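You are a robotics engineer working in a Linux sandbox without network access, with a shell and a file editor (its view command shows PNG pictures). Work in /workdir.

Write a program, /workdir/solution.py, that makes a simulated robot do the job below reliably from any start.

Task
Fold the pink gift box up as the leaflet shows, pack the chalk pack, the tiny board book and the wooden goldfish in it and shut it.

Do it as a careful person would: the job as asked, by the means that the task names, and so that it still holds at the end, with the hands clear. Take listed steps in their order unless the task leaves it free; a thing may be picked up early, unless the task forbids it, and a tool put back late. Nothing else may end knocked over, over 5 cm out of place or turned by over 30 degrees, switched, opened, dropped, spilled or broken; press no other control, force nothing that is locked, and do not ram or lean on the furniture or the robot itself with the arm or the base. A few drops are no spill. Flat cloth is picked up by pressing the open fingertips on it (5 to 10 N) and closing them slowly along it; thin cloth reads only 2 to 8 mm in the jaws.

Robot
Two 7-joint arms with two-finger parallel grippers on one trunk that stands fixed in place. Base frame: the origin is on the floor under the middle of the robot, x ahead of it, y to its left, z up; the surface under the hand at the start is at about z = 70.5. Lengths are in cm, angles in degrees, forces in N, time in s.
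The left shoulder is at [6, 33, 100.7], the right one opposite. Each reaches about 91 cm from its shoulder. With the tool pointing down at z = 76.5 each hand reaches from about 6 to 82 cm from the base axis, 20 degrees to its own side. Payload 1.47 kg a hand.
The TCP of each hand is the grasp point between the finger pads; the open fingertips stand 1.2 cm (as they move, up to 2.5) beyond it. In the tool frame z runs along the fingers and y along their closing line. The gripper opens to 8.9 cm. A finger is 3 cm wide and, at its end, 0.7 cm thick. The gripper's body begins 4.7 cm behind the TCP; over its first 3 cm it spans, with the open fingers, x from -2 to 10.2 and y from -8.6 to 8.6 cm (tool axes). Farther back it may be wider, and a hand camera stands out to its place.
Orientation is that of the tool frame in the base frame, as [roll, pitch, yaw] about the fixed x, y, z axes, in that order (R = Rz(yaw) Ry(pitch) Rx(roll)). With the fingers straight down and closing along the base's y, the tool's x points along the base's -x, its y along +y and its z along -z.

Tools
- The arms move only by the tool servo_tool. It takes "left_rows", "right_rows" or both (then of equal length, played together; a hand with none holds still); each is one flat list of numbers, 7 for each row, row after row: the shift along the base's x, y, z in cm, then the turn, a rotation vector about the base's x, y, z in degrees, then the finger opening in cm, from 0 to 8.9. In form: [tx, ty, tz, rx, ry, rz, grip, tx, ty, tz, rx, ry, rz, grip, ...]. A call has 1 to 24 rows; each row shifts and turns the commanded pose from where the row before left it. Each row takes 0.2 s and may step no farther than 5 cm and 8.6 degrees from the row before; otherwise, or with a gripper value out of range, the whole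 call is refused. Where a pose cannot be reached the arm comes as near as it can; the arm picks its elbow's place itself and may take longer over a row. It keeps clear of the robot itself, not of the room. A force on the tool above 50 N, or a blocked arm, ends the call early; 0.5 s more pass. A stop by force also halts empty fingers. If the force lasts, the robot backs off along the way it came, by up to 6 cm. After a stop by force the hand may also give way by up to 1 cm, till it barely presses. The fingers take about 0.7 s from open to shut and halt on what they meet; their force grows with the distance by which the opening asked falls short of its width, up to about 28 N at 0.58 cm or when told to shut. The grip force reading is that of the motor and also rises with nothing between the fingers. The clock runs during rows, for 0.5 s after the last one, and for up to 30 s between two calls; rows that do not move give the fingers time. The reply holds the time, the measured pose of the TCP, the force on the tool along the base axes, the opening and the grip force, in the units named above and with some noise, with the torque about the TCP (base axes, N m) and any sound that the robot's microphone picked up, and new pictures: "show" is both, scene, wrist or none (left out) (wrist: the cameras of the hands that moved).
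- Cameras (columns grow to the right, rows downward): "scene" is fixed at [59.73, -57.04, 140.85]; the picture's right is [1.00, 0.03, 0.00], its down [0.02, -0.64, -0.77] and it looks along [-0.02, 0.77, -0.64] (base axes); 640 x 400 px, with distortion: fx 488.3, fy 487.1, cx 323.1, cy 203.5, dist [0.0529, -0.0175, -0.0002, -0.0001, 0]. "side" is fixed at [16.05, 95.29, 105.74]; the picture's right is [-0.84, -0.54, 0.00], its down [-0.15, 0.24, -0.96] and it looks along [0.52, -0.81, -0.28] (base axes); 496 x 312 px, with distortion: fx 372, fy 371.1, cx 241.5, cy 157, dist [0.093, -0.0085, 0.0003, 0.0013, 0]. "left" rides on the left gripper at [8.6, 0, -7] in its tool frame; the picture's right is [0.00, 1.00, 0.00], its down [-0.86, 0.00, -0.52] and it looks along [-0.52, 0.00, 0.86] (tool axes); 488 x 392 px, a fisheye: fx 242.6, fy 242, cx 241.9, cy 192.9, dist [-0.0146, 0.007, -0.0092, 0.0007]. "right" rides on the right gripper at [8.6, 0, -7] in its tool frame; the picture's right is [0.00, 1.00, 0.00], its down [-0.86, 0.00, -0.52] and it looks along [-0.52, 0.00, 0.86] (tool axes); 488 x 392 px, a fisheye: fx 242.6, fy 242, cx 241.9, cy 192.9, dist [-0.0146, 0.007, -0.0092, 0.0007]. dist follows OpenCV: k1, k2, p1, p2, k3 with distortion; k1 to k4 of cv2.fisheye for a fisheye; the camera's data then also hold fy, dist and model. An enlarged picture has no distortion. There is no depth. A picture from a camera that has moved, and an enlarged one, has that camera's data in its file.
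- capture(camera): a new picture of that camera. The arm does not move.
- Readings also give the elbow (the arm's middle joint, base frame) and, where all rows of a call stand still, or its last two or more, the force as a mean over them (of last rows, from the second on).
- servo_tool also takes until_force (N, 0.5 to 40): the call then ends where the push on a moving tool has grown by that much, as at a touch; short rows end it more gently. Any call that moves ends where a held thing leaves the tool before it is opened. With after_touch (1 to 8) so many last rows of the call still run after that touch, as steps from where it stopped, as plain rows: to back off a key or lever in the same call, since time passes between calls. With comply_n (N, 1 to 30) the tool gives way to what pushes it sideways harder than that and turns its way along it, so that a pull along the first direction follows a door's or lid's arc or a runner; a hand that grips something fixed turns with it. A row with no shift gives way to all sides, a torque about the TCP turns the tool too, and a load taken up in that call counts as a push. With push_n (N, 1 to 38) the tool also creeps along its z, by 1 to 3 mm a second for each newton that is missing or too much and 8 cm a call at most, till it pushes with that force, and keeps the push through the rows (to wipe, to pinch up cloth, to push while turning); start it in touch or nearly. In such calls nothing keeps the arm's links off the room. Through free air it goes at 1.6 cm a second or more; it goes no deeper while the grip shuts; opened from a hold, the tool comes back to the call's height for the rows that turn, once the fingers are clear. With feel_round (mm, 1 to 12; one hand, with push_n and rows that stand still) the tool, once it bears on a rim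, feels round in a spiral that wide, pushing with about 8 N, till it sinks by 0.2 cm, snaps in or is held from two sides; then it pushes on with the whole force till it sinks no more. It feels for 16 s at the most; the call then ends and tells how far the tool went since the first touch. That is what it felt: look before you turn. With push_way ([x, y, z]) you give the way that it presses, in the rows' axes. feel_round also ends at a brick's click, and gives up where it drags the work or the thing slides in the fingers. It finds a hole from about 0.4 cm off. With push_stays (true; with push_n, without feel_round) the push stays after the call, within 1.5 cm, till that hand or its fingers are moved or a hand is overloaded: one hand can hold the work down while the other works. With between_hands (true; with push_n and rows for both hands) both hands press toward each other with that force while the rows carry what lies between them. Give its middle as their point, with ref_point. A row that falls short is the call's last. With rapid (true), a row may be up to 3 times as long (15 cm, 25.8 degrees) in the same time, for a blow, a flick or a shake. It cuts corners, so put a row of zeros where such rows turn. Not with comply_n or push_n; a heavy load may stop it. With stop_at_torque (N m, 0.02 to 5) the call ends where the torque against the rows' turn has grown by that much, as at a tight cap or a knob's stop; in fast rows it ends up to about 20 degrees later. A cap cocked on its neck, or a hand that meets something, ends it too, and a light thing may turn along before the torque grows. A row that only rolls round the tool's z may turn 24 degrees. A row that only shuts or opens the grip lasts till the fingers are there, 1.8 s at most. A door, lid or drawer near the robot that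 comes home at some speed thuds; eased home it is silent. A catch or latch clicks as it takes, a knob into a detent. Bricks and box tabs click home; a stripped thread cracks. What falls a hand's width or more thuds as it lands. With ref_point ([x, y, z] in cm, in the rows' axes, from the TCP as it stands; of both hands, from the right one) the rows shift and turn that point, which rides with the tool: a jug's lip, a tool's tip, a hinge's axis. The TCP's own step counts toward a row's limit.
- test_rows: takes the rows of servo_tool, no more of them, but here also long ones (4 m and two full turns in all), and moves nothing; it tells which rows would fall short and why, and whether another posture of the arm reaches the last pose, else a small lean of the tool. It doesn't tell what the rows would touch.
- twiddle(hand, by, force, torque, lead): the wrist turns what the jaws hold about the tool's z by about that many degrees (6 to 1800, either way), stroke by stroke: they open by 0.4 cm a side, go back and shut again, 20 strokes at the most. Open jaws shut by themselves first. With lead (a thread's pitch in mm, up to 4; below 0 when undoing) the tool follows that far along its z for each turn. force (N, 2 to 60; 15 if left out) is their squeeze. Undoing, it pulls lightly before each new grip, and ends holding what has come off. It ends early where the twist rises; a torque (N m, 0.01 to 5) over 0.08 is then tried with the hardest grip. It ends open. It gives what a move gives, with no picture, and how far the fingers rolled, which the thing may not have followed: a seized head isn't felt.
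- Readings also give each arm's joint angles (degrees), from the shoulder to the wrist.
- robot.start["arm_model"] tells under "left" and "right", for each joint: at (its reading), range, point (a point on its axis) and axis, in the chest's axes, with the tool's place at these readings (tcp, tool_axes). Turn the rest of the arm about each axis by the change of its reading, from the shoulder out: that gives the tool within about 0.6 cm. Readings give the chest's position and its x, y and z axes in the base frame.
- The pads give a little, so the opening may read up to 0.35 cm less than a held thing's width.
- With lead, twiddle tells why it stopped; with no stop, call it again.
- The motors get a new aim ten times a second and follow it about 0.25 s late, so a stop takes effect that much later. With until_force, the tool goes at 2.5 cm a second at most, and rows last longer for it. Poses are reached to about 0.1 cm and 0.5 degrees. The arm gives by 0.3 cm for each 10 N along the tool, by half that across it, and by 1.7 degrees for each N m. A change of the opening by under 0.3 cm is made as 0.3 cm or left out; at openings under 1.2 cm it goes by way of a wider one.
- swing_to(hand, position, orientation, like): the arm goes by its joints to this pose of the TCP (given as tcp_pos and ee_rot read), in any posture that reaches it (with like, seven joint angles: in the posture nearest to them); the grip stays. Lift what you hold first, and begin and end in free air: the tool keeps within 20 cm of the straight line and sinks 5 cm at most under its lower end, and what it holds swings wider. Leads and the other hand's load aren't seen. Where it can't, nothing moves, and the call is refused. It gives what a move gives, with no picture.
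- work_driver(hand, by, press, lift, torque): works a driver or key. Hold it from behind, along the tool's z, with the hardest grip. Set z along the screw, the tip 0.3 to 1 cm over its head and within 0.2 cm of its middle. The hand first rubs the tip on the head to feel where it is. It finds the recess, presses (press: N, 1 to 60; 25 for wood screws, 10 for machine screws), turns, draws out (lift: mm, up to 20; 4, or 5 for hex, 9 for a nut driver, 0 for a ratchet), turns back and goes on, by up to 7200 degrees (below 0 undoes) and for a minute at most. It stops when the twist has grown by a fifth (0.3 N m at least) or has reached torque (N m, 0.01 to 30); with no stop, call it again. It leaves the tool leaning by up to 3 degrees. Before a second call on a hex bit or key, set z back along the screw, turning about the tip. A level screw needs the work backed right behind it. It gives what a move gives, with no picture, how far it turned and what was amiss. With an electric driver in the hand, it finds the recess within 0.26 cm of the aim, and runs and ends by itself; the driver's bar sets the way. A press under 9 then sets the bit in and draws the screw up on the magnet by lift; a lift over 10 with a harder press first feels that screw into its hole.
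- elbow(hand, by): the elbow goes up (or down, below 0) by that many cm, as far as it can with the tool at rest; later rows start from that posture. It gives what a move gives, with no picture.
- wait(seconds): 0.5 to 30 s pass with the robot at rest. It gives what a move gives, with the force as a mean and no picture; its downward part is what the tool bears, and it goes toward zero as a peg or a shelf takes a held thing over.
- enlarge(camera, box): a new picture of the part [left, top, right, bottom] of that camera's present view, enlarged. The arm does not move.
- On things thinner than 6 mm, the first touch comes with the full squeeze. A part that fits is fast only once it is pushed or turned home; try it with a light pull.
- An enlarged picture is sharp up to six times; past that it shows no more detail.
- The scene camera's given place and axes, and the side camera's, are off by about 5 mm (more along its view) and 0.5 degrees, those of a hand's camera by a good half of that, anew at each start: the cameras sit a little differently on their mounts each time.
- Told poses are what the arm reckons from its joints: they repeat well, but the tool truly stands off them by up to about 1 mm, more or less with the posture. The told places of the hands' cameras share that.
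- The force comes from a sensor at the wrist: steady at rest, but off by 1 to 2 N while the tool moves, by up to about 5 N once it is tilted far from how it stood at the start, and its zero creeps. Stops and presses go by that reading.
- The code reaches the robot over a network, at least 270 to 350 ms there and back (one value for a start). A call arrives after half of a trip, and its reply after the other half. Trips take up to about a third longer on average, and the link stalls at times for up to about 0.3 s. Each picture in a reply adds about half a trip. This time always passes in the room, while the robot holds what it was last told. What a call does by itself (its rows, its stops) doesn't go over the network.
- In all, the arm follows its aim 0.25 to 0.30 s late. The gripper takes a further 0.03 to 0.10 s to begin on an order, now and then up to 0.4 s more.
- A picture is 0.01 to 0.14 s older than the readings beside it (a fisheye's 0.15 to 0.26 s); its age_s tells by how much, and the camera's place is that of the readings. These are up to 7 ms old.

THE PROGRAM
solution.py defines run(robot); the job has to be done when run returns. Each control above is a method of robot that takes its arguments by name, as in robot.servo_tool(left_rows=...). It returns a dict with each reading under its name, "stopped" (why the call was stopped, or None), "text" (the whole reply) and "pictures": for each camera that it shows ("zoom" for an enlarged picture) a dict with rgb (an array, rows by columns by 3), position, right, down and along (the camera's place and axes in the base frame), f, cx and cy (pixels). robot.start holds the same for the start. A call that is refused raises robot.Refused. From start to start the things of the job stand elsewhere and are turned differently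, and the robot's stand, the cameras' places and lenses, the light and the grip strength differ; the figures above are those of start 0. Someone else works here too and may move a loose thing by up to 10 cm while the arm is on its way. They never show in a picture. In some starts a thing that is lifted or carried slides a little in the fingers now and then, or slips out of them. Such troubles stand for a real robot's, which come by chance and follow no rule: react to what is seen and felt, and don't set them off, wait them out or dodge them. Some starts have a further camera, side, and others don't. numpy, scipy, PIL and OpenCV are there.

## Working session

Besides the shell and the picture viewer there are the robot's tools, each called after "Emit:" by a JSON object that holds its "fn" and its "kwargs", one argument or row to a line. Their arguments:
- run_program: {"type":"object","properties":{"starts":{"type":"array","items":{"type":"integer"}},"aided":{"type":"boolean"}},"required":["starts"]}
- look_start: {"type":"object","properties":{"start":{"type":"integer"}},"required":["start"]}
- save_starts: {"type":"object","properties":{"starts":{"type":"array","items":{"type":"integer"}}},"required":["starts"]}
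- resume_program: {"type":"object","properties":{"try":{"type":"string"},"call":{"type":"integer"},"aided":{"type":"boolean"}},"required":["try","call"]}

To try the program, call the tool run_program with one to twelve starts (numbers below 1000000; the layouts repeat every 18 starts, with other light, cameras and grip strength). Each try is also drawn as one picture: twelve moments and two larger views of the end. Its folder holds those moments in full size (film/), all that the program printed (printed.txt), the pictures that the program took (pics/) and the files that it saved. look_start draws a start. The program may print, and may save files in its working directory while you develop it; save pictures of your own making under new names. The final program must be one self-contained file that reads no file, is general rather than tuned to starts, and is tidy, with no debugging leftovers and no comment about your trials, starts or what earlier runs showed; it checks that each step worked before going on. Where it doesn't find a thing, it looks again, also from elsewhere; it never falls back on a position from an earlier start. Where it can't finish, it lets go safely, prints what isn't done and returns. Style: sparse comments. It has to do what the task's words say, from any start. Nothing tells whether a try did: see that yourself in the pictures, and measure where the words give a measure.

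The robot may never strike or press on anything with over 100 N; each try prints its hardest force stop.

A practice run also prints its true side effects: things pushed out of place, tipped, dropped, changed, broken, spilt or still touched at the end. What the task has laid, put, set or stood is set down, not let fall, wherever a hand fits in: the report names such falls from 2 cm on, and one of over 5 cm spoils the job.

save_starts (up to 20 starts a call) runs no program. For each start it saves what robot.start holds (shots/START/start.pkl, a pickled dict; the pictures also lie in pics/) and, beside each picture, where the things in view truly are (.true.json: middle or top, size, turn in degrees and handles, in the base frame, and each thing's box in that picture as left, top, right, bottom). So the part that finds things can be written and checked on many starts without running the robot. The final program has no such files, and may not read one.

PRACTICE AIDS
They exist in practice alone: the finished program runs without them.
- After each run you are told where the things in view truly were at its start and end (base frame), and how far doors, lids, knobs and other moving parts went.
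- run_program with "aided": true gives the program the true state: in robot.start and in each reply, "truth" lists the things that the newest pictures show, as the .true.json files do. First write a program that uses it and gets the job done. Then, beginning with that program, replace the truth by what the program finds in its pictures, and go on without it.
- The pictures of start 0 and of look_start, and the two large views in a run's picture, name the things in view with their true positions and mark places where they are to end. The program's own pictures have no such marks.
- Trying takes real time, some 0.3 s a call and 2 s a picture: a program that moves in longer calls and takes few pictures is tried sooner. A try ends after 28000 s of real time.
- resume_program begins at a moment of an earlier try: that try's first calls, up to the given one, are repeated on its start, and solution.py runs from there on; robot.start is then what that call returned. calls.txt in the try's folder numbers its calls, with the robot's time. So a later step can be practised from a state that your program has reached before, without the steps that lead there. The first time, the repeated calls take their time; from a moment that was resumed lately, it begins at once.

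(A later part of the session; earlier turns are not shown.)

```bash
cd /workdir && cat src/c_ways.py
```

```text
# ---------------------------------------------------------------- ways of the fingertips (box frame, left side)

FINGERTIPS = np.array([(x * a, y * b, z) for a in (1, -1) for b in (1, -1) for x, y, z in (
    (1.2, 0.65, 0), (1.48, 0.65, -0.12), (1.6, 0.65, -0.4), (0.7, 1.3, -1.0))])


def holder_pose(u, v, camera):
    """Shut fingers, leaning out to the side, that stand on the card at (u, v)."""
    return tips_at(vec(u, v - 0.5, CARD + 0.42), tool(camera, 40, 90), 0.0)


def poke(point, normal, R):
    """Shut fingers that touch a face at this point."""
    return tips_at(point - normal * np.max(FINGERTIPS @ R.T @ normal), R, 0.0)


def pad_behind(edge, along, normal, R, grip, depth, outward):
    """The outer pad behind a panel's edge, with the fingertip `depth` past that edge."""
    if R[:, 2] @ normal < 0:
        return tips_at(edge + depth * R[:, 2], R, grip, outward)
    return tips_at(edge - depth * along - 1.3 * abs(R[:, 0] @ normal) * normal, R, grip, outward)


def front_way(a):
    edge, axes = outside_at("front", {"front": a}, -11.15, 3.5)
    R = rot(-np.interp(a, [0, 45, 90], [30, 15, 0]) * V) @ rot(-np.interp(a, [45, 100], [0, 15]) * U) @ tool(90)
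    grip = np.interp(a, [60, 110], [5.5, 3.0])
    return pad_behind(edge, -axes[:, 0], axes[:, 2], R, grip, np.interp(a, [0, 45], [2.0, 1.3]), -U)


def back_lift_way(a, lid):
    """The outer pad under the flap's left edge; it turns to stay flat on that edge."""
    edge, _ = outside_at("flap", {"back": a, "lid": lid}, np.interp(a, [0, 62], [23.5, 24.5]), 7.2)
    R = rot(-34 * U) @ tool(180 - np.degrees(np.arctan2(sind(34) * sind(a + lid), cosd(a + lid))))
    return tips_at(edge + min(2.6, (edge[2] - 0.55) / cosd(34)) * R[:, 2], R, 4.0, U + V)


def back_way(a, lid, u, lean=0.0):
    """Shut fingers behind the lid with their tips at u; short of upright their side meets the flap's edge."""
    edge, axes = outside_at("lid", {"back": a, "lid": lid}, 26.75, -2)
    R = tool(0, lean, 0)
    if a + lid + lean < 90:
        return tips_at(edge + R @ vec(1.6, 0, 27.15 - u), R, 0.0)
    return poke(edge - (26.75 - u) * axes[:, 0], axes[:, 2], R)


def clamp_pose(grip):
    return tips_at(vec(-5.4, 4.2, 3.2), tool(90, 30, 90), grip)


def ear_way(wall, wall_angle, b):
    """Shut fingers low on the ear, where their push hardly tilts its wall."""
    ear, front = "left " + wall + " ear", wall == "front"
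    point, axes = outside_at(ear, {wall: wall_angle, ear: b}, -7.4 if front else 7.1, 12.1)
    toward = np.interp(b, [90, 150], [110, 95]) if front else np.interp(b, [0, 70, 150], [62, 118, 128])
    return poke(point, axes[:, 2], tool(20, 48, toward))


def lid_grip(back, lid, grip, u=20.3, v=3.5, out=0):
    """The pads on the lid from above; they lie across its crease with the flap."""
    point, axes = outside_at("lid", {"back": back, "lid": lid}, u, v)
    R = rot(-(back + lid - 90) * V) @ tool(90, out, 90)
    return tips_at(point + CARD / 2 * axes[:, 2], R, CARD)[:2] + (grip,)


def wing_way(back, lid, b):
    point, axes = outside_at("left wing", {"back": back, "lid": lid, "left wing": b}, 17.3, 11.4)
    toward = np.interp(b, [0, 70, 160], [70, 110, 135])
    return poke(point, axes[:, 2], tool(toward + 180, 68, toward))


def flap_grip(back, lid, f, grip):
    """From the side, so that bending the flap only rolls the wrist."""
    point, axes = outside_at("flap", {"back": back, "lid": lid, "flap": f}, 25.5, 4.5)
    R = rot(-(back + lid + f - 90) * V) @ tool(90, 82, 90)
    return tips_at(point + CARD / 2 * axes[:, 2], R, CARD)[:2] + (grip,)


def side_tool(out, forward=15):
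    return rot(-out * U) @ rot(-forward * V) @ tool(180)


def side_angles(a, b):
    top = np.interp(b, [0, 26, 48, 115, 162, 180], [0, 14, 27, 97, 97, 82])
    return {"left outer": a, "left top": top, "left inner": b - top}


def side_edge_way(b, out):
    """The tip of the outer pad on the free edge of the side, which lies on the table or is bent up by b."""
    edge, _ = outside_at("left inner", side_angles(0, b), -1.5, 20.82)
    return tips_at(edge + 0.09 * Z, side_tool(out, 0), 5.0, V)


def side_way(a, b, depth):
    """The outer pad behind the inner wall, with the outer wall raised by a and the inner one by b more."""
    edge, axes = outside_at("left inner", side_angles(a, b), -1.5, 20.82)
    R = side_tool(38, np.interp(a, [40, 85], [0, 15]))
    return pad_behind(edge, axes[:, 1], axes[:, 2], R, 5.0, depth, V)


def side_fork_way(a, b):
    """The inner finger rolls the inner wall over while the outer one backs the outer wall."""
    point, axes = outside_at("left inner", side_angles(a, b), -1.2, 15.31 + np.interp(b, [90, 150, 180], [2.8, 4.2, 3.55]))
    out = np.interp(a + b, [140, 180, 225], [36, 25, 0])
    R = side_tool(out)
    point = point - 1.3 * abs(R[:, 0] @ axes[:, 2]) * axes[:, 2]
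    outer = np.interp(b, [50, 90, 120, 180], [10.4, 9.4, 9.15, 8.97]) + 8 * cosd(a)
    return tips_at(point, R, min(4.5, (outer - point[1]) / cosd(out)), -V)


def side_grip(grip):
    return tips_at(vec(-2.0, 8.5, 3.9), side_tool(0, 22), 0.94)[:2] + (grip,)


def flap_press(back, lid, f):
    """The tip of the front finger on the flap; the other finger waits behind the lid."""
    point, _ = outside_at("flap", {"back": back, "lid": lid, "flap": f}, 21.55 + np.interp(f, [45, 90], [3.4, 3.9]), 0)
    return tips_at(point + vec(np.interp(f, [80, 100], [0.65, 0]), 0, 0.3), tool(90, 15, 90), 4.6, -U)


def flap_fork(back, lid, down, gap):
    """The back finger behind the lid, the front one `gap` before it, their tips `down` under the flap's crease."""
    point, axes = outside_at("lid", {"back": back, "lid": lid}, 21.55 - down, 0)
    R = rot(-(back + lid - 90) * V) @ tool(90, 15, 90)
    return tips_at(point - 0.25 * min(1, gap / 2) * axes[:, 2], R, gap, -axes[:, 2])


def apex_way(lid, down=0.0):
    """The flat end of the shut fingers on the crease between lid and flap."""
    point, _ = outside_at("lid", {"back": 90, "lid": lid}, 21.55, 2.0)
    return tips_at(point + vec(np.interp(lid, [0, 60, 90], [-0.2, 0.3, 1.3]), 0, np.interp(lid, [0, 90], [0.15, 0]) - down), tool(180), 0.0)


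def guide_pose(u):
    return poke(vec(u, 2.5, 7.8), U, tool(30, 48, 120))
```

```bash
cd /workdir && cat src/d_ops.py src/z_dev.py
```

```text
# ---------------------------------------------------------------- the job

class Job:
    def __init__(self, robot):
        self.bot = Robot(robot)
        self.box = None

    def go(self, s, way, **options):
        return self.bot.move(s, self.box.world(way, s), **options)

    def glide(self, s, pose):
        self.bot.glide(s, self.box.world([pose], s)[0])

    def rise(self, s, height):
        p, R, grip = self.bot.aim[s]
        self.bot.move(s, [(p + max(0, TABLE + height - p[2]) * Z, R, grip)])

    def drag(self, goal):
        bot, start = self.bot, self.box.place.copy()
        pose = tips_at(vec(0, 11.7, CARD), tool(90), 8.4)
        self.glide(1, shifted(pose, 10 * Z))
        self.go(1, [shifted(pose, 1.2 * Z)])
        self.go(1, [shifted(pose, -0.5 * Z)], step=0.3, until_force=4)
        push = dict(push_n=12, push_way=[0, 0, -1])
        bot.stay(1, 5, **push)
        sunk = (bot.aim[1][0] - self.box.world([pose])[0][0])[2] * Z
        way = [shifted(Box(*(start + (goal - start) * f)).world([pose])[0], sunk) for f in span(0, 1, 0.2)[1:]]
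        bot.move(1, way, step=0.7, turn=2.5, rest=2, **push)
        self.let_go(1)
        self.box.place = goal

    def hold(self, s, u, v, camera, force=22):
        bot, pose = self.bot, holder_pose(u, v, camera)
        self.glide(s, shifted(pose, 9 * Z))
        self.go(s, [shifted(pose, 3 * Z)])
        bot.settle(s)
        self.go(s, [shifted(pose, 0.8 * Z)])
        self.go(s, [shifted(pose, -0.6 * Z)], step=0.3, until_force=4)
        slack = np.zeros(3)
        for rows in (10, 4, 4):
            bot.move(s, [shifted(bot.aim[s], slack)], rest=rows, push_n=force, push_way=[0, 0, -1], push_stays=True)
            slack = bot.force(s) * [1, 1, 0] / 35
            note("hold", bot.force(s))
            if np.linalg.norm(slack) < 0.04:
                break

    def let_go(self, s, height=12):
        self.bot.move(s, [shifted(self.bot.aim[s], 2 * Z)], step=0.5)
        self.rise(s, height)
        self.rise(s, height)
        self.bot.settle(s)

    def table_under(self, s, pose):
        """Sets the fingertip of this pose on the table; returns how far that is from where it should be."""
        self.glide(s, shifted(pose, 8 * Z))
        self.go(s, [shifted(pose, 2.5 * Z)])
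        self.bot.settle(s)
        self.go(s, [shifted(pose, 0.6 * Z)])
        self.go(s, [shifted(pose, -0.5 * Z)], step=0.15, until_force=2.5)
        off = self.bot.pose(s)[0][2] - TABLE - pose[0][2] - 0.03
        note("table", off)
        self.go(s, [shifted(pose, off * Z)], step=0.2)
        return off * Z

    def prise(self, s, panel, edge, outward, crease, R, force, top):
        """Lifts a flat edge by friction until its crease keeps a bend."""
        bot = self.bot

        def at(a, past):
            point, axes = outside_at(panel, {crease: a}, *(edge - past * outward)[:2])
            return shifted(poke(point, -outward, R), 0.65 * abs(R[:, 1] @ Z) * Z), -axes @ outward

        off = self.table_under(s, at(0, -0.7)[0])
        self.go(s, [shifted(at(0, 0.3)[0], off)], step=0.2)
        mirror = self.box.axes @ (FLIP if s < 0 else np.eye(3))
        bot.stay(s, 6, push_n=force, push_way=(mirror @ at(0, 0)[1]).tolist())
        watch(self, s, "edge")
        bot.aim[s] = self.box.world([at(0, 0.3)[0]], s)[0]
        for a in np.linspace(0, top, 4)[:-1]:
            self.go(s, [at(a + top / 3 * f, 0.3)[0] for f in (0.5, 1)], step=0.3, push_n=force,
                    push_way=(mirror @ at(a + top / 6, 0)[1]).tolist())
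            watch(self, s, "prise %d" % (a + top / 3))
            if np.linalg.norm(bot.force(s)) < 2:
                break
        self.go(s, [shifted(self.planned(s), 2.5 * outward)], step=0.5)
        bot.settle(s)

    def fold_front(self):
        self.glide(-1, shifted(front_way(0), vec(-3, 0, 8)))
        self.go(-1, [shifted(front_way(0), vec(-3, 0, 0))])
        self.go(-1, [front_way(a) for a in span(0, 45, 5)], step=0.6)
        watch(self, -1, "front 45")
        self.go(-1, [front_way(a) for a in span(45, 148, 6)], step=0.7, rest=2)
        watch(self, -1, "front")
        self.bot.call("wait", seconds=20)
        self.go(-1, [front_way(a) for a in span(148, 76, 6)], step=0.6)
        self.rise(-1, 12)

    def prise_lid(self):
        self.prise(1, "left wing", vec(20.2, 10.2, 0), vec(0.948, 0.317, 0), "lid", tool(108.5), 8.5, 51)

    def lift_back(self):
        rest = self.box.angles["lid"]
        way = [back_lift_way(a, np.interp(a, [0, 15], [rest, rest + 20])) for a in np.r_[span(0, 15, 3), span(19, 63, 4)]]
        outside = shifted(way[0], 2.5 * V)
        self.glide(1, shifted(outside, 6 * Z))
        self.go(1, [shifted(outside, 1.5 * Z)])
        self.bot.settle(1)
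        self.go(1, [outside, way[0]], step=0.5)
        watch(self, 1, "under")
        self.go(1, way[:6], step=0.8)
        watch(self, 1, "back 15")
        self.go(1, way[6:12], step=1.2)
        watch(self, 1, "back 40")
        self.go(1, way[12:], step=1.2, rest=2)
        watch(self, 1, "back 63")
        self.go(1, way[:5:-1], step=1.2)
        self.go(1, [shifted(way[6], 5 * V)])

    def planned(self, s):
        p, R, grip = self.bot.aim[s]
        M = np.eye(3) if s > 0 else FLIP
        return M @ self.box.axes.T @ (p - self.box.centre), M @ self.box.axes.T @ R @ M, grip

    def push_back(self, keys, dwell):
        way = [back_way(*key) for a, b in zip(keys, keys[1:]) for key in np.linspace(a, b, 12)]
        self.glide(1, shifted(way[0], vec(3, 0, max(7, 24 - way[0][0][2]))))
        self.go(1, [shifted(way[0], 3 * U)])
        self.go(1, way, step=1.3, rest=2)
        watch(self, 1, "back")
        self.bot.call("wait", seconds=dwell)
        self.go(1, [pose for pose in way[::-1] if pose[0][0] < 9] + [shifted(way[0], 2 * U)], step=1.3)
        self.rise(1, 26)

    def fold_back(self):
        now, lid = self.box.angles["back"], self.box.angles["lid"]
        self.push_back([(now, lid, 23.0, 0), (60, lid + 15, 23.6, 0), (95, lid + 15, 24.4, 0), (128, lid + 15, 25.4, 0)], 5)

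    def crease_back(self):
        now, lid = self.box.angles["back"], self.box.angles["lid"]
        self.push_back([(now, lid, 12, max(15, 112 - now - lid)), (100, lid, 12, 15), (143, lid, 11.6, 5)], 20)

    def clamp(self, s, goal=None):
        """Takes the front wall, slides the box to the goal and presses it on the table."""
        bot = self.bot
        self.glide(s, shifted(clamp_pose(3.5), 9 * Z))
        self.go(s, [shifted(clamp_pose(3.5), 5 * Z)])
        bot.settle(s)
        self.go(s, [clamp_pose(3.5)], step=1.5)
        self.go(s, [clamp_pose(g) for g in span(3.5, 1.4, 0.35)] + [clamp_pose(0.0)], rest=4)
        watch(self, s, "clamp")
        if goal is not None:
            start = self.box.place
            bot.move(s, [Box(*(start + (goal - start) * f)).world([clamp_pose(0.0)], s)[0] for f in span(0, 1, 0.2)], step=1, turn=3)
            self.box.place = goal
        bot.stay(s, 8, push_n=11, push_way=[0, 0, -1], push_stays=True)
        watch(self, s, "clamped")

    def unclamp(self, s):
        self.bot.aim[s] = self.bot.pose(s)[:2] + (0.0,)
        self.bot.move(s, [self.bot.aim[s][:2] + (3.5,)], rest=3)
        self.let_go(s, 14)

    def fold_ear(self, s, wall):
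        lean, now = self.box.angles[wall], self.box.angles[HAND[s] + " " + wall + " ear"]
        first = ear_way(wall, lean, now - 20)
        self.glide(s, shifted(backed(first, 7), 4 * Z))
        self.go(s, [backed(first, 7), first], step=1.5)
        self.go(s, [ear_way(wall, lean, b) for b in span(now - 20, 90, 8)], step=0.7)
        watch(self, s, wall + " ear")
        self.go(s, [ear_way(wall, lean, b) for b in span(90, 158, 8)], step=0.7, rest=2)
        watch(self, s, wall + " ear")
        self.bot.call("wait", seconds=10)
        self.go(s, [ear_way(wall, lean, b) for b in span(158, 70, 8)], step=0.7)
        self.go(s, [backed(ear_way(wall, lean, 70), 8)], step=1.5)
        self.box.angles[HAND[s] + " " + wall + " ear"] = 90

    def square_lid(self, s):
        """Stands the back wall upright and straightens the lid, so that neither is in the side wall's way."""
        back, lid = self.box.angles["back"], self.box.angles["lid"]
        self.rise(s, 27)
        self.glide(s, backed(lid_grip(back, lid, 7.0), 9))
        self.go(s, [lid_grip(back, lid, 7.0)], step=1.5)
        self.go(s, [lid_grip(back, lid, g) for g in span(7.0, 1.4, 0.7)] + [lid_grip(back, lid, 0.0)], rest=4)
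        watch(self, s, "lid grip")
        way = [lid_grip(back + (98 - back) * f, lid + (-20 - lid) * f, 0.0) for f in span(0, 1, 0.1)]
        self.go(s, way, step=0.4, turn=2, rest=4)
        watch(self, s, "lid square")
        self.bot.call("wait", seconds=5)
        self.go(s, [lid_grip(88, -3, 0.0)], step=0.4, turn=2, rest=2)
        watch(self, s, "eased")
        self.go(s, [lid_grip(88, -3, 5.0)], rest=3)
        watch(self, s, "open")
        self.go(s, [backed(lid_grip(88, -3, 5.0), 9)], step=1.5)

    def lift_side(self, s):
        """Friction lifts the edge just enough for the pad to turn in under it; the inner crease stays unbent."""
        bot, mirror = self.bot, self.box.axes @ (FLIP if s < 0 else np.eye(3))
        flat = side_edge_way(0, 8)
        off = self.table_under(s, shifted(flat, 0.7 * V))
        self.go(s, [shifted(flat, off - 0.2 * V)], step=0.2)
        bot.stay(s, 6, push_n=6.5, push_way=(mirror @ -V).tolist())
        watch(self, s, "edge")
        bot.aim[s] = self.box.world([flat], s)[0]
        for lo in (0, 16, 32):
            self.go(s, [side_edge_way(lo + b, 8) for b in (5, 11, 16)], step=0.3, push_n=6.5,
                    push_way=(mirror @ vec(0, -cosd(lo + 2), -sind(lo + 2))).tolist())
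            watch(self, s, "lifted")
        self.go(s, [shifted(self.planned(s), 3.2 * V)], step=0.6)
        bot.settle(s)
        watch(self, s, "free")
        scoop = shifted(side_edge_way(0, 38), off + 0.45 * Z)
        self.go(s, [shifted(scoop, vec(0, 1.2, 1.5)), shifted(scoop, 1.2 * V)], step=1)
        self.go(s, [shifted(scoop, -1.3 * V)], step=0.3)
        watch(self, s, "under")
        self.go(s, [side_way(a, 25, np.interp(a, [10, 40, 90], [2.0, 2.6, 3.0])) for a in span(10, 90, 4)], step=0.7)
        watch(self, s, "outer")
        for lo, hi in ((25, 50), (50, 80), (80, 110)):
            self.go(s, [side_way(90, b, np.interp(b, [25, 110], [3.0, 2.1])) for b in span(lo, hi, 5)], step=0.5)
            watch(self, s, "top %d" % hi)
        self.go(s, [shifted(self.planned(s), vec(0, 3, 5)), shifted(self.planned(s), vec(0, 14, 5))], step=1.2)

    def roll_side(self, s):
        rest = 57
        self.go(s, [side_fork_way(25, rest)])
        self.go(s, [side_fork_way(a, rest + np.interp(a, [50, 90], [0, 15])) for a in span(25, 90, 5)], step=0.7)
        watch(self, s, "fork")
        for lo, hi in ((72, 95), (95, 120), (120, 150), (150, 168), (168, 180)):
            self.go(s, [side_fork_way(90, x) for x in span(lo, hi, 4)], step=0.4, rest=2)
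            watch(self, s, "fork %d" % hi)
        self.go(s, [side_fork_way(90, 180)[:2] + (3.0,)], rest=3)
        self.rise(s, 10)

    def seat_side(self, s):
        """Presses the top of the side wall until its tabs are down in their slots."""
        pose = tips_at(vec(-0.5, 8.15, 6.25), side_tool(0, 0), 0.0)
        self.glide(s, shifted(pose, 4 * Z))
        self.go(s, [shifted(pose, 4 * Z), shifted(pose, 0.5 * Z)], rest=3)
        for force in (5, 19):
            self.bot.stay(s, 10, push_n=force, push_way=[0, 0, -1])
            watch(self, s, "seat %.2f" % (self.bot.tips(s)[2] - TABLE))
        self.let_go(s, 12)

    def take(self, s, toy, place, depth):
        """Grips a toy on the tray by its width, the fingertips `depth` under its top."""
        bot, (length, width, height) = self.bot, TOYS[toy]
        options = []
        for turn in range(0, 360, 90 if length == width else 180):
            pose = tips_at(vec(*place[:2], TRAY + height - depth), tool(place[2] + turn, 10, place[2] + turn), width)
            options.append((bot.arms[s].solve(*pose[:2])[1] * 300 + abs(bot.arms[s].twist(*pose[:2]) - 90 * -s), pose))
        pose = min(options, key=lambda o: o[0])[1]
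        wide = pose[:2] + (width + 2.6,)
        bot.glide(s, shifted(wide, 8 * Z))
        bot.move(s, [shifted(wide, 3 * Z)])
        bot.move(s, [wide], step=1)
        bot.move(s, [pose[:2] + (g,) for g in span(width + 2.6, width - 0.5, 0.5)], rest=3)
        watch(self, s, "took " + toy)
        bot.move(s, [shifted(bot.aim[s], 1.5 * Z)], step=0.5, carrying=True)
        self.rise(s, 11)

    def stow(self, s, toy, v, depth, clear=0.0):
        bot, (_, width, height) = self.bot, TOYS[toy]
        pose = tips_at(vec(0.9, s * v, CARD + height - depth + clear), tool(180, 10, 180), width)[:2] + bot.aim[s][2:]
        over = shifted(pose, (11 - pose[0][2]) * Z)
        self.glide(s, shifted(over, (22 - s * v) * V * -s))
        self.go(s, [over], carrying=True)
        self.go(s, [shifted(pose, 0.8 * Z)], step=1.5, carrying=True)
        self.go(s, [shifted(pose, -0.1 * Z)], step=0.2, until_force=3)
        watch(self, s, "set " + toy)
        bot.move(s, [bot.aim[s][:2] + (width + 0.6,)], rest=3)
        bot.move(s, [shifted(bot.aim[s], 2 * Z)], step=0.7)
        self.rise(s, 11)

    def spread(self, s, v):
        """Opens the fingers between the two toys in the box, to make room for the third."""
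        def at(grip, height=1.2):
            return tips_at(vec(0.9, s * v, height), tool(180, 10, 180), grip)
        self.go(s, [at(0.0, 9)], rest=4)
        self.go(s, [at(0.0, 2.6)])
        self.go(s, [at(0.0)], step=0.3, until_force=3)
        self.go(s, [at(g) for g in span(1.3, 4.6, 0.33)], rest=3)
        watch(self, s, "spread")
        self.go(s, [at(4.0), at(4.0, 9)], step=1.5)

    def pinch_lid(self, s):
        back, lid = self.box.angles["back"], self.box.angles["lid"]
        self.rise(s, 27)
        self.glide(s, backed(lid_grip(back, lid, 7.0, 20.5, 3.0, 30), 9))
        self.go(s, [lid_grip(back, lid, 7.0, 20.5, 3.0, 30)], step=1.5)
        self.go(s, [lid_grip(back, lid, g, 20.5, 3.0, 30) for g in span(7.0, 1.4, 0.7)] + [lid_grip(back, lid, 0.0, 20.5, 3.0, 30)], rest=4)
        watch(self, s, "lid grip")

    def fold_wing(self, s, top):
        back, lid = self.box.angles["back"], self.box.angles["lid"]
        first = wing_way(back, lid, -25)
        self.glide(s, shifted(backed(first, 8), 3 * Z))
        self.go(s, [backed(first, 6), first], step=1.5)
        for lo, hi in ((-25, 40), (40, 90), (90, 130), (130, top)):
            self.go(s, [wing_way(back, lid, b) for b in span(lo, hi, 8)], step=0.7, rest=2)
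            watch(self, s, "wing %d" % hi)
        self.bot.call("wait", seconds=10)
        self.go(s, [wing_way(back, lid, b) for b in span(top, 70, 8)], step=0.7)
        self.go(s, [backed(wing_way(back, lid, 70), 8)], step=1.5)

    def unpinch(self, s):
        pose = self.planned(s)[:2] + (5.0,)
        self.go(s, [pose], rest=3)
        self.go(s, [backed(pose, 9)], step=1.5)

    def bend_flap(self, s):
        """Takes the flap alone and turns it about its crease."""
        back, lid = self.box.angles["back"], self.box.angles["lid"]
        self.glide(s, backed(flap_grip(back, lid, 0, 6.0), 9))
        self.go(s, [flap_grip(back, lid, 0, 6.0)], step=1.5)
        self.go(s, [flap_grip(back, lid, 0, g) for g in span(6.0, 1.4, 0.6)] + [flap_grip(back, lid, 0, 0.0)], rest=4)
        watch(self, s, "flap grip")
        for lo, hi in ((0, 50), (50, 75), (75, 92)):
            self.go(s, [flap_grip(back, lid, f, 0.0) for f in span(lo, hi, 4)], turn=4, rest=2)
            watch(self, s, "flap %d" % hi)
        self.bot.call("wait", seconds=5)
        self.go(s, [flap_grip(back, lid, f, 0.0) for f in span(92, 48, 5)], turn=5)
        watch(self, s, "eased")
        self.go(s, [flap_grip(back, lid, 48, 2.0)], rest=3)
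        self.go(s, [backed(flap_grip(back, lid, 48, 2.0), 9)], step=1.5)

    def park(self, s, yaw=90):
        self.glide(s, tips_at(vec(0, 27, 22), tool(yaw, 20, 90), self.bot.aim[s][2]))
        note("  park", s, self.bot.joints(s))
        self.bot.straighten(s)
        note("      ", s, self.bot.joints(s))

    def grip_side(self, s):
        self.glide(s, shifted(backed(side_grip(3.2), 6), 8 * V))
        self.go(s, [backed(side_grip(3.2), 6), side_grip(3.2)], step=1.5)
        self.go(s, [side_grip(g) for g in span(3.2, 1.4, 0.4)] + [side_grip(0.3)], rest=4)
        watch(self, s, "side grip")

    def release_side(self, s):
        self.go(s, [side_grip(3.2)], rest=3)
        self.go(s, [backed(side_grip(3.2), 6), shifted(backed(side_grip(3.2), 6), 10 * V)], step=1.5)

    def crease_flap(self, s):
        back, lid, now = (self.box.angles[name] for name in ("back", "lid", "flap"))
        self.rise(s, 26)
        self.glide(s, shifted(flap_press(back, lid, now), 6 * Z))
        self.go(s, [shifted(flap_press(back, lid, now), 1.5 * Z)], step=1.5)
        for lo, hi in ((now, 70), (70, 95), (95, 130)):
            self.go(s, [flap_press(back, lid, f) for f in span(lo, hi, 6)], step=0.5, rest=2)
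            watch(self, s, "press %d" % hi)
        for lo, hi in ((3.5, 2.5), (2.5, 1.3), (1.3, 0)):
            self.go(s, [flap_fork(back, lid, np.interp(g, [2, 3.5], [3.2, 2.5]), g) for g in span(lo, hi, 0.4)], step=0.4, rest=3)
            watch(self, s, "gap %.1f" % hi)
        self.bot.call("wait", seconds=10)


import builtins, pickle
_LOG = open("log.txt", "w")
np.set_printoptions(precision=2, suppress=True, linewidth=200)
def note(*a): builtins.print(*a, file=_LOG, flush=True)
print = note
NAMES = {"front wall": "front", "back wall": "back", "tuck flap": "flap"}
def _name(t):
    n = t["name"][14:]
    n = NAMES.get(n, n).replace(" outer wall", " outer").replace(" inner wall", " inner").replace(" wall top", " top").replace("lid wing", "wing")
    return n
def true_angles(r): return {_name(t): t["now"] for t in r.get("truth", []) if "now" in t and "gift" in t["name"]}
def short(A): return " ".join("%s=%.0f" % ("".join(w[0] for w in k.split()) if " " in k else k, v) for k, v in sorted(A.items()) if abs(v) > .5)
def true_place(r):
    T = {t["name"]: t for t in r["truth"]}
    b = T.get("pink gift box")
    if b is None: return None
    yaw = wrap(b["yaw"] + 90); c = np.array(b["centre"][:2]); num = 0; den = 25.
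    for n, p in (("front wall", (-5.4, 0)), ("back wall", (5.4, 0)), ("left outer wall", (0, 8.83)), ("right outer wall", (0, -8.83))):
        t = T.get("pink gift box " + n)
        if t: w = np.dot(p, p); num += w * wrap(azimuth(np.array(t["pivot"][:2]) - c) - azimuth(p) - yaw); den += w
    return vec(*c, yaw + num / den), b["tilt"], b["centre"][2]
def true_look(job, tag="look", cam="scene"):
    r = job.bot.call("capture", camera=cam)
    tp = true_place(r); A = true_angles(r)
    if job.box is None: job.box = Box(*tp[0])
    if tp: job.box.place = tp[0]
    job.box.angles.update({k: v for k, v in A.items() if k in PANELS})
    note(tag, "t", job.bot.reading["t"], "n", CALLS[0], tp, short(A), [k for k in A if k not in PANELS])
WATCH = [True]
def watch(job, s, tag):
    bot = job.bot; M = job.box.axes.T
    txt = "  %-10s err %s %s F %s w %.2f" % (tag, M @ (bot.pose(s)[0] - bot.aim[s][0]), rotvec(bot.pose(s)[1] @ bot.aim[s][1].T).round(0), (M @ bot.force(s)).round(1), bot.pose(s)[2])
    if WATCH[0]:
        r = bot.call("capture", camera="scene")
        if r.get("truth"):
            tp = true_place(r)
            txt += " | " + short(true_angles(r)) + (" | d %s tilt %s" % ((tp[0] - job.box.place).round(1), tp[1]) if tp else "")
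    note(txt, "n", CALLS[0])
CALLS = [0]
_call = Robot.call
def _logged(self, control, **a):
    r = _call(self, control, **a); CALLS[0] += 1
    ex = [l for l in r["text"].split("\n") if l.strip() and not l.startswith(("left_", "right_", "t:", "chest", "left joints", "right joints", "stopped", "picture", "Picture", "stops so far"))]
    if control in ("capture", "enlarge"): ex = []
    if ex: note("   !", CALLS[0], [e[:160] for e in ex])
    if r.get("stopped") and "until_force" not in a: note("   stopped", CALLS[0], r["stopped"][:90])
    if r.get("stopped") and "limit" in r["stopped"]: raise SystemExit
    return r
Robot.call = _logged
ARM_MODEL = {'left': {'at': [104.75, -36.23, -76.07, 120.16, -36.75, 73.64, -136.34], 'range': [[-175.0, 175.0], [-116.0, 118.0], [-175.0, 175.0], [-3.0, 181.0], [-175.0, 175.0], [-95.0, 178.0], [-175.0, 175.0]], 'point': [[6.0, 33.0, 0.0], [6.0, 33.0, 0.0], [10.41, 49.75, 23.63], [15.08, 47.47, 24.38], [43.29, 26.89, 20.67], [43.29, 26.89, 20.67], [48.78, 21.64, 10.97]], 'axis': [[0.0, 0.0, -1.0], [0.9671, -0.2545, 0.0], [-0.1504, -0.5716, -0.8066], [0.432, 0.6959, -0.5737], [-0.6932, 0.6631, 0.2823], [0.6913, 0.7225, 0.0003], [0.0002, -0.0007, 1.0]], 'slides': [False, False, False, False, False, False, False], 'tcp': [48.78, 21.65, -4.01], 'tool_axes': [[-1.0, 0.0014, 0.0002], [0.0014, 1.0, 0.0007], [-0.0002, 0.0007, -1.0]]}, 'right': {'at': [64.6, -11.17, -35.09, 120.96, -6.9, 68.36, -147.44], 'range': [[-175.0, 175.0], [-116.0, 118.0], [-175.0, 175.0], [-3.0, 181.0], [-175.0, 175.0], [-95.0, 178.0], [-175.0, 175.0]], 'point': [[6.0, -33.0, 0.0], [6.0, -33.0, 0.0], [3.57, -38.13, 28.75], [8.1, -35.61, 29.58], [37.82, -17.73, 24.1], [37.82, -17.73, 24.1], [44.23, -13.64, 14.4]], 'axis': [[0.0, 0.0, 1.0], [-0.9033, 0.4289, 0.0], [-0.0831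, -0.175, 0.9811], [-0.4972, 0.8604, 0.1114], [0.7833, 0.5004, -0.3688], [-0.5385, 0.8427, -0.0004], [0.0002, -0.0003, -1.0]], 'slides': [False, False, False, False, False, False, False], 'tcp': [44.23, -13.65, -0.58], 'tool_axes': [[-1.0, -0.0003, -0.0002], [-0.0003, 1.0, -0.0003], [0.0002, -0.0003, -1.0]]}}
def dev_job(robot):
    robot.start.setdefault("arm_model", ARM_MODEL)
    robot.start.setdefault("chest position", [0, 0, 100.71])
    return Job(robot)

def need(job, **k):
    for n, (lo, hi) in k.items():
        if not lo <= job.box.angles[n.replace("_", " ")] <= hi: note("UNMET", n); raise SystemExit
def guarded(f):
    def run(robot):
        try: f(robot)
        except SystemExit: pass
    return run

def true_toy(job, toy, cams=("scene", "right", "left")):
    for cam in cams:
        for t in job.bot.call("capture", camera=cam)["truth"]:
            if t["name"] == toy: return vec(*t["centre"][:2], t["yaw"]), t
def toys_in_box(job, cam):
    for t in job.bot.call("capture", camera=cam)["truth"]:
        if t["name"] in TOYS: note("   ", t["name"], (vec(*t["centre"]) - job.box.centre) @ job.box.axes, wrap(t["yaw"] - job.box.place[2]).round(), t["tilt"])
```

```bash
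cd /workdir && for f in dev/x3.py dev/x5.py dev/x6.py dev/x7.py dev/x8.py; do echo "#### $f"; cat $f; done; cat runs/048/log.txt; cat chk.py c3.py r1.py mont.py
```

```text
#### dev/x3.py
def run(robot):
    job = dev_job(robot); bot = job.bot
    true_look(job)
    bot.swing(1, job.box.world([tips_at(vec(0, 11, 25), tool(90), 8.9)])[0])
    bot.swing(-1, job.box.world([shifted(holder_pose(2.8, 22, 0), 22 * Z)], -1)[0])
    goal = vec(42.2, 22, 0)
    for i in range(4):
        d = goal - job.box.place
        if abs(d[0]) < 0.7 and abs(d[1]) < 1.5 and abs(d[2]) < 3: break
        job.drag(job.box.place + d * [1.1, 1.1, 1.3]); true_look(job)
    job.hold(1, 2.8, 1.5, 0); true_look(job)
    job.fold_front(); true_look(job, "FRONT"); note(bot.reading["right_joint angles"])
    job.let_go(1, 18)
    job.glide(1, tips_at(vec(20, 10, 18), tool(108), 0))
    job.glide(-1, shifted(holder_pose(-1.2, 8, 180), 16 * Z))
    job.hold(-1, -1.2, 2, 180); true_look(job)
    job.prise_lid(); job.rise(1, 8); true_look(job, "PRISED")
    job.lift_back(); job.rise(1, 26); true_look(job, "BACKLIFT")
    job.let_go(-1, 12)
    job.hold(-1, 0, 14.2, 180); true_look(job)
    job.fold_back(); true_look(job, "BACK")
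#### dev/x5.py
@guarded
def run(robot):
    job = dev_job(robot); bot = job.bot
    true_look(job)
    job.let_go(-1, 16)
    job.glide(1, tips_at(vec(-2, 22, 24), tool(20), 0))
    job.clamp(-1, vec(43, 23, -5)); true_look(job, "CLAMP")
    job.fold_ear(1, "back"); job.rise(1, 16); true_look(job, "BEAR")
    job.fold_ear(1, "front"); job.rise(1, 16); true_look(job, "FEAR"); need(job, left_front_ear=(70, 110), left_back_ear=(70, 110))
    job.prise_side(1); job.rise(1, 8); true_look(job, "PRISED"); need(job, left_inner=(22, 50))
    job.fold_side(1); true_look(job, "SIDE")
#### dev/x6.py
@guarded
def run(robot):
    job = dev_job(robot); bot = job.bot
    true_look(job)
    job.square_lid(1); true_look(job, "UP"); need(job, back=(80, 95), lid=(-15, 7))
    job.glide(1, tips_at(vec(-2, 22, 24), tool(180), 5))
    job.lift_side(1); true_look(job, "LIFT"); need(job, left_top=(30, 60))
    job.roll_side(1); true_look(job, "SIDE", "left"); need(job, left_outer=(85, 95))
    job.unclamp(-1); job.glide(-1, tips_at(vec(-2, 22, 24), tool(20), 0)); true_look(job, "FREE")
    job.clamp(1); true_look(job, "CLAMP"); WATCH[0] = False
    job.fold_ear(-1, "back"); job.rise(-1, 16); true_look(job, "BEAR")
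    job.fold_ear(-1, "front"); job.rise(-1, 16); true_look(job, "FEAR"); need(job, right_front_ear=(70, 110), right_back_ear=(70, 110))
    job.lift_side(-1); true_look(job, "LIFT"); need(job, right_top=(30, 60)); WATCH[0] = True
    job.roll_side(-1); true_look(job, "SIDE", "right")
#### dev/x7.py
@guarded
def run(robot):
    job = dev_job(robot); bot = job.bot
    true_look(job)
    job.go(-1, [tips_at(vec(-2, 24, 14), tool(180), 0)])
    job.unclamp(1); true_look(job)
    job.seat_side(1); true_look(job, "SEATED")
    job.glide(1, tips_at(vec(-2, 26, 22), tool(180), 0))
    for toy, v in (("chalk pack", 2.9), ("wooden goldfish", -3.2)):
        job.take(-1, toy, true_toy(job, toy)[0], 1.0)
        job.stow(-1, toy, v, 1.0); true_look(job, "STOWED"); toys_in_box(job, "right")
        if v > 0: job.go(-1, [tips_at(vec(0, 22, 9), tool(180, 10, 180), 5)])
    job.spread(-1, -0.3); toys_in_box(job, "right")
    job.go(-1, [tips_at(vec(0, 22, 9), tool(180, 10, 180), 5)])
    toy = "tiny board book"
    job.take(-1, toy, true_toy(job, toy)[0], 0.7)
    job.stow(-1, toy, -0.3, 0.7, 0.9); true_look(job, "STOWED"); toys_in_box(job, "right")
    job.go(-1, [tips_at(vec(0, 22, 9), tool(180, 10, 180), 5)]); true_look(job, "PACKED")
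#### dev/x8.py
@guarded
def run(robot):
    job = dev_job(robot); bot = job.bot
    true_look(job); job.box.angles.update(back=90, lid=-2)
    job.unpinch(1); job.park(1, 90)
    job.bend_flap(1); true_look(job, "FLAP", "left"); note(bot.reading["left_joint angles"]); need(job, flap=(35, 75))
    job.crease_flap(1)
    job.release_side(-1); job.park(-1, 30)
    back, lid = 90, job.box.angles["lid"]
    job.go(1, [flap_fork(back, l, 3.2, 0) for l in span(lid, 30, 4)], turn=4, rest=2); watch(job, 1, "lid 30")
    job.go(1, [flap_fork(back, l, 3.2, 0) for l in span(30, 10, 4)], turn=4, rest=2); watch(job, 1, "lid 10")
    job.go(1, [flap_fork(back, 10, 3.2, g) for g in span(0, 4.5, 0.5)], rest=2); watch(job, 1, "open")
    job.go(1, [flap_fork(back, 10, -7, 4.5)], step=1); true_look(job, "CREASED", "left"); true_look(job, "CREASED", "right"); note(bot.reading["left_joint angles"])
import sys,glob
exec(open('src/a_core.py').read()); exec(open('src/c_ways.py').read())
def blk(x0,x1,y0,y1,z0,z1,d=.35):
    g=np.array(np.meshgrid(span(x0,x1,d),span(y0,y1,d),span(z0,z1,d))).reshape(3,-1).T
    m=(g==[x0,y0,z0]).any(1)|(g==[x1,y1,z1]).any(1); return g[m]
def quad(a,b,c,d,n=10):
    s,t=np.meshgrid(np.linspace(0,1,n),np.linspace(0,1,n)); s=s.reshape(-1,1);t=t.reshape(-1,1)
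    return (1-s)*(1-t)*np.array(a)+s*(1-t)*np.array(b)+s*t*np.array(c)+(1-s)*t*np.array(d)
def hand(g):
    t=tip_length(g); h=g/2; P={}
    pl=blk(-1.6,1.6,h,h+.65,t-4.1,t,.3); pl=pl[~((abs(pl[:,0])>1.45)&(pl[:,2]>t-.15))]
    f=np.r_[pl,blk(-.8,.8,h+.65,h+1.33,t-4.1,t-.9)]
    P['f+']=f; P['f-']=f*[1,-1,1]
    yk=h+5.1-1.0*(g/8.9)**1.5; zk=-4.4-2.6*(g/8.9)**1.7
    L=np.r_[tuple(np.r_[quad((x,h+.1,t-4.1),(x,h+1.5,t-4.2),(x*.6,yk,zk),(x,.8,-4.7)),quad((x*.6,yk,zk),(x*.6,yk,zk-1),(x*.6,4.8,-9.5),(x*.6,4.8,-4.7),7)] for x in(-1.4,1.4))]
    P['link']=np.r_[L,L*[1,-1,1]]
    B=blk(-1,1,-1,1,0,1,.08); P['body']=np.c_[B[:,0]*(2.2+1.5*np.minimum(1,B[:,2]*1.3)),B[:,1]*(5-B[:,2]),-4.7-10.3*B[:,2]]
    P['blackbox']=blk(-5.7,-3.3,-1.7,1.7,-12,-8,.5)
    P['cam']=np.r_[tuple(quad((9,y,-6.3),(10.4,y,-8.7),(8.4,y,-10),(7,y,-7.7),6) for y in np.linspace(-2,2,7))+(quad((3.3,-.7,-12.3),(3.3,.7,-12.3),(7.7,.7,-9),(7.7,-.7,-9),8),)]
    a,z=np.meshgrid(np.arange(0,360,12),np.arange(-29,-15,1.)); P['wrist']=np.c_[4.5*cosd(a.ravel()),4.5*sind(a.ravel()),z.ravel()]
    return P
def hand_pts(pose): return {k:pose[0]+v@pose[1].T for k,v in hand(pose[2]).items()}
def dist(pts,name,ang):
    R,t=panel_frame(name,ang); q=(pts-t)@R; O=np.array(PANELS[name][3],float); A=O;Bq=np.roll(O,-1,0); e=Bq-A
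    d=q[:,None,:2]-A; s=np.clip((d*e).sum(2)/(e*e).sum(1),0,1); dd=np.linalg.norm(d-s[...,None]*e,axis=2).min(1)
    cr=((A[:,1]>q[:,None,1])!=(Bq[:,1]>q[:,None,1]))&(q[:,None,0]<e[:,0]*(q[:,None,1]-A[:,1])/(e[:,1]+1e-12)+A[:,0])
    dd[cr.sum(1)%2==1]=0
    return np.hypot(dd,np.maximum(abs(q[:,2])-CARD/2,0)).min()
def mirror(p): return (FLIP@p[0],FLIP@p[1]@FLIP,p[2])
from scipy.spatial import cKDTree
def check(tag,steps,other=None,work=(),lim=1.0,edge=-6.5,owork=('floor',)):
    out={}
    def put(k,d,i):
        if k not in out or d<out[k][0]: out[k]=(d,i)
    O=hand_pts(other) if other is not None else {}
    T=cKDTree(np.concatenate(list(O.values()))) if O else None
    for i,pose,ang in steps:
        H=hand_pts(pose)
        for k,p in H.items():
            for n in PANELS:
                if not(k[0]=='f' and n in work): put(k+'/'+n,dist(p,n,ang),i)
            on=p[:,0]>edge
            if on.any(): put(k+'/table',p[on,2].min(),i)
            if T: put('HANDS',T.query(p)[0].min()-2,i)
        for k,p in O.items():
            for n in PANELS:
                if not(k[0]=='f' and n in owork): put('other '+k+'/'+n,dist(p,n,ang),i)
    print(tag,'| hands %.1f@%s'%(out['HANDS'][0]+2,out['HANDS'][1]) if O else '','|','; '.join('%s %.1f@%s'%(k,d,i) for k,(d,i) in sorted(out.items(),key=lambda kv:kv[1][0]) if d<lim and k!='HANDS'))
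exec(open('chk.py').read()); exec(open('r1.py').read().split('ways=')[0].split('\n',1)[1])
B={'front':90,'back':90,'lid':0,**{h+' '+k:90 for h in('left','right') for k in('front ear','back ear','outer','top','inner')}}
W={**B,'left wing':92,'right wing':92}
ow=('right outer','right inner','right top','right front ear','right back ear','front')
check('flap side',[(f,flap_grip(90,0,f,.28),{**W,'flap':f}) for f in(0,30,60,80,92)],None,['flap'],lim=1.2,owork=ow)
check('flap open',[(f,flap_grip(90,0,f,g),{**W,'flap':f}) for f,g in((0,6),(48,2))],None,['flap'],lim=1.2,owork=ow)
check('tuck',[(l,apex_way(l),{**W,'flap':109,'lid':l}) for l in(56,62,68)],mirror(guide_pose(-4.35)),['flap','lid'],lim=1.5,owork=('flap',))
for f in (0,92): print(A[1].solve(*Box(44,22,-4).world([flap_grip(90,0,f,.28)])[0][:2]))
exec(open('src/a_core.py').read()); exec(open('src/c_ways.py').read())
import pickle
st=pickle.load(open('shots/2/start.pkl','rb'))
A={s:Arm(st,n) for s,n in HAND.items()}
def miss(s,way,place):
    out=[]
    for p,R,g in Box(*place).world(way,s):
        q,m=A[s].solve(p,R); out.append(m)
    return max(out)
ways={'bear':[shifted(backed(ear_way('back',83,-20),7),4*Z)]+[ear_way('back',83,b) for b in(-20,30,90,158)],
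'fear':[shifted(backed(ear_way('front',90,-20),7),4*Z)]+[ear_way('front',90,b) for b in(-20,30,90,158)],
'side':[side_way(0,30),side_way(50,50),side_way(90,50),side_fork_way(180)],
'clamp':[shifted(clamp_pose(3.5),9*Z),clamp_pose(0)]}
if __name__=='__main__':
  for s in (1,-1):
    for x in (42,48,54):
      for y in (22,12,0):
        print(s,x,y,' | '.join('%d:'%ph+''.join(k[0].upper() if miss(s,w,(x,y,ph))<.1 else '.' for k,w in ways.items()) for ph in (-30,-15,0,15,30,45)))
import sys,cv2,numpy as np
# mont.py out scale cols [crop x0,y0,x1,y1|-] files...
out,sc,cols,crop=sys.argv[1],float(sys.argv[2]),int(sys.argv[3]),sys.argv[4]
ims=[]
for f in sys.argv[5:]:
    im=cv2.imread(f)
    if crop!='-':
        x0,y0,x1,y1=map(int,crop.split(',')); im=im[y0:y1,x0:x1]
    im=(255*(im/255.)**0.65).astype(np.uint8)
    im=cv2.resize(im,None,fx=sc,fy=sc,interpolation=cv2.INTER_CUBIC)
    cv2.putText(im,f.split('/')[-1][:-4],(3,12),0,.4,(0,255,255)); ims.append(im)
h=max(i.shape[0] for i in ims); w=max(i.shape[1] for i in ims)
ims=[np.pad(i,((0,h-i.shape[0]),(0,w-i.shape[1]),(0,0))) for i in ims]
while len(ims)%cols: ims.append(ims[0]*0)
cv2.imwrite(out,np.vstack([np.hstack(ims[i:i+cols]) for i in range(0,len(ims),cols)]))cat: runs/048/log.txt: No such file or directory
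```

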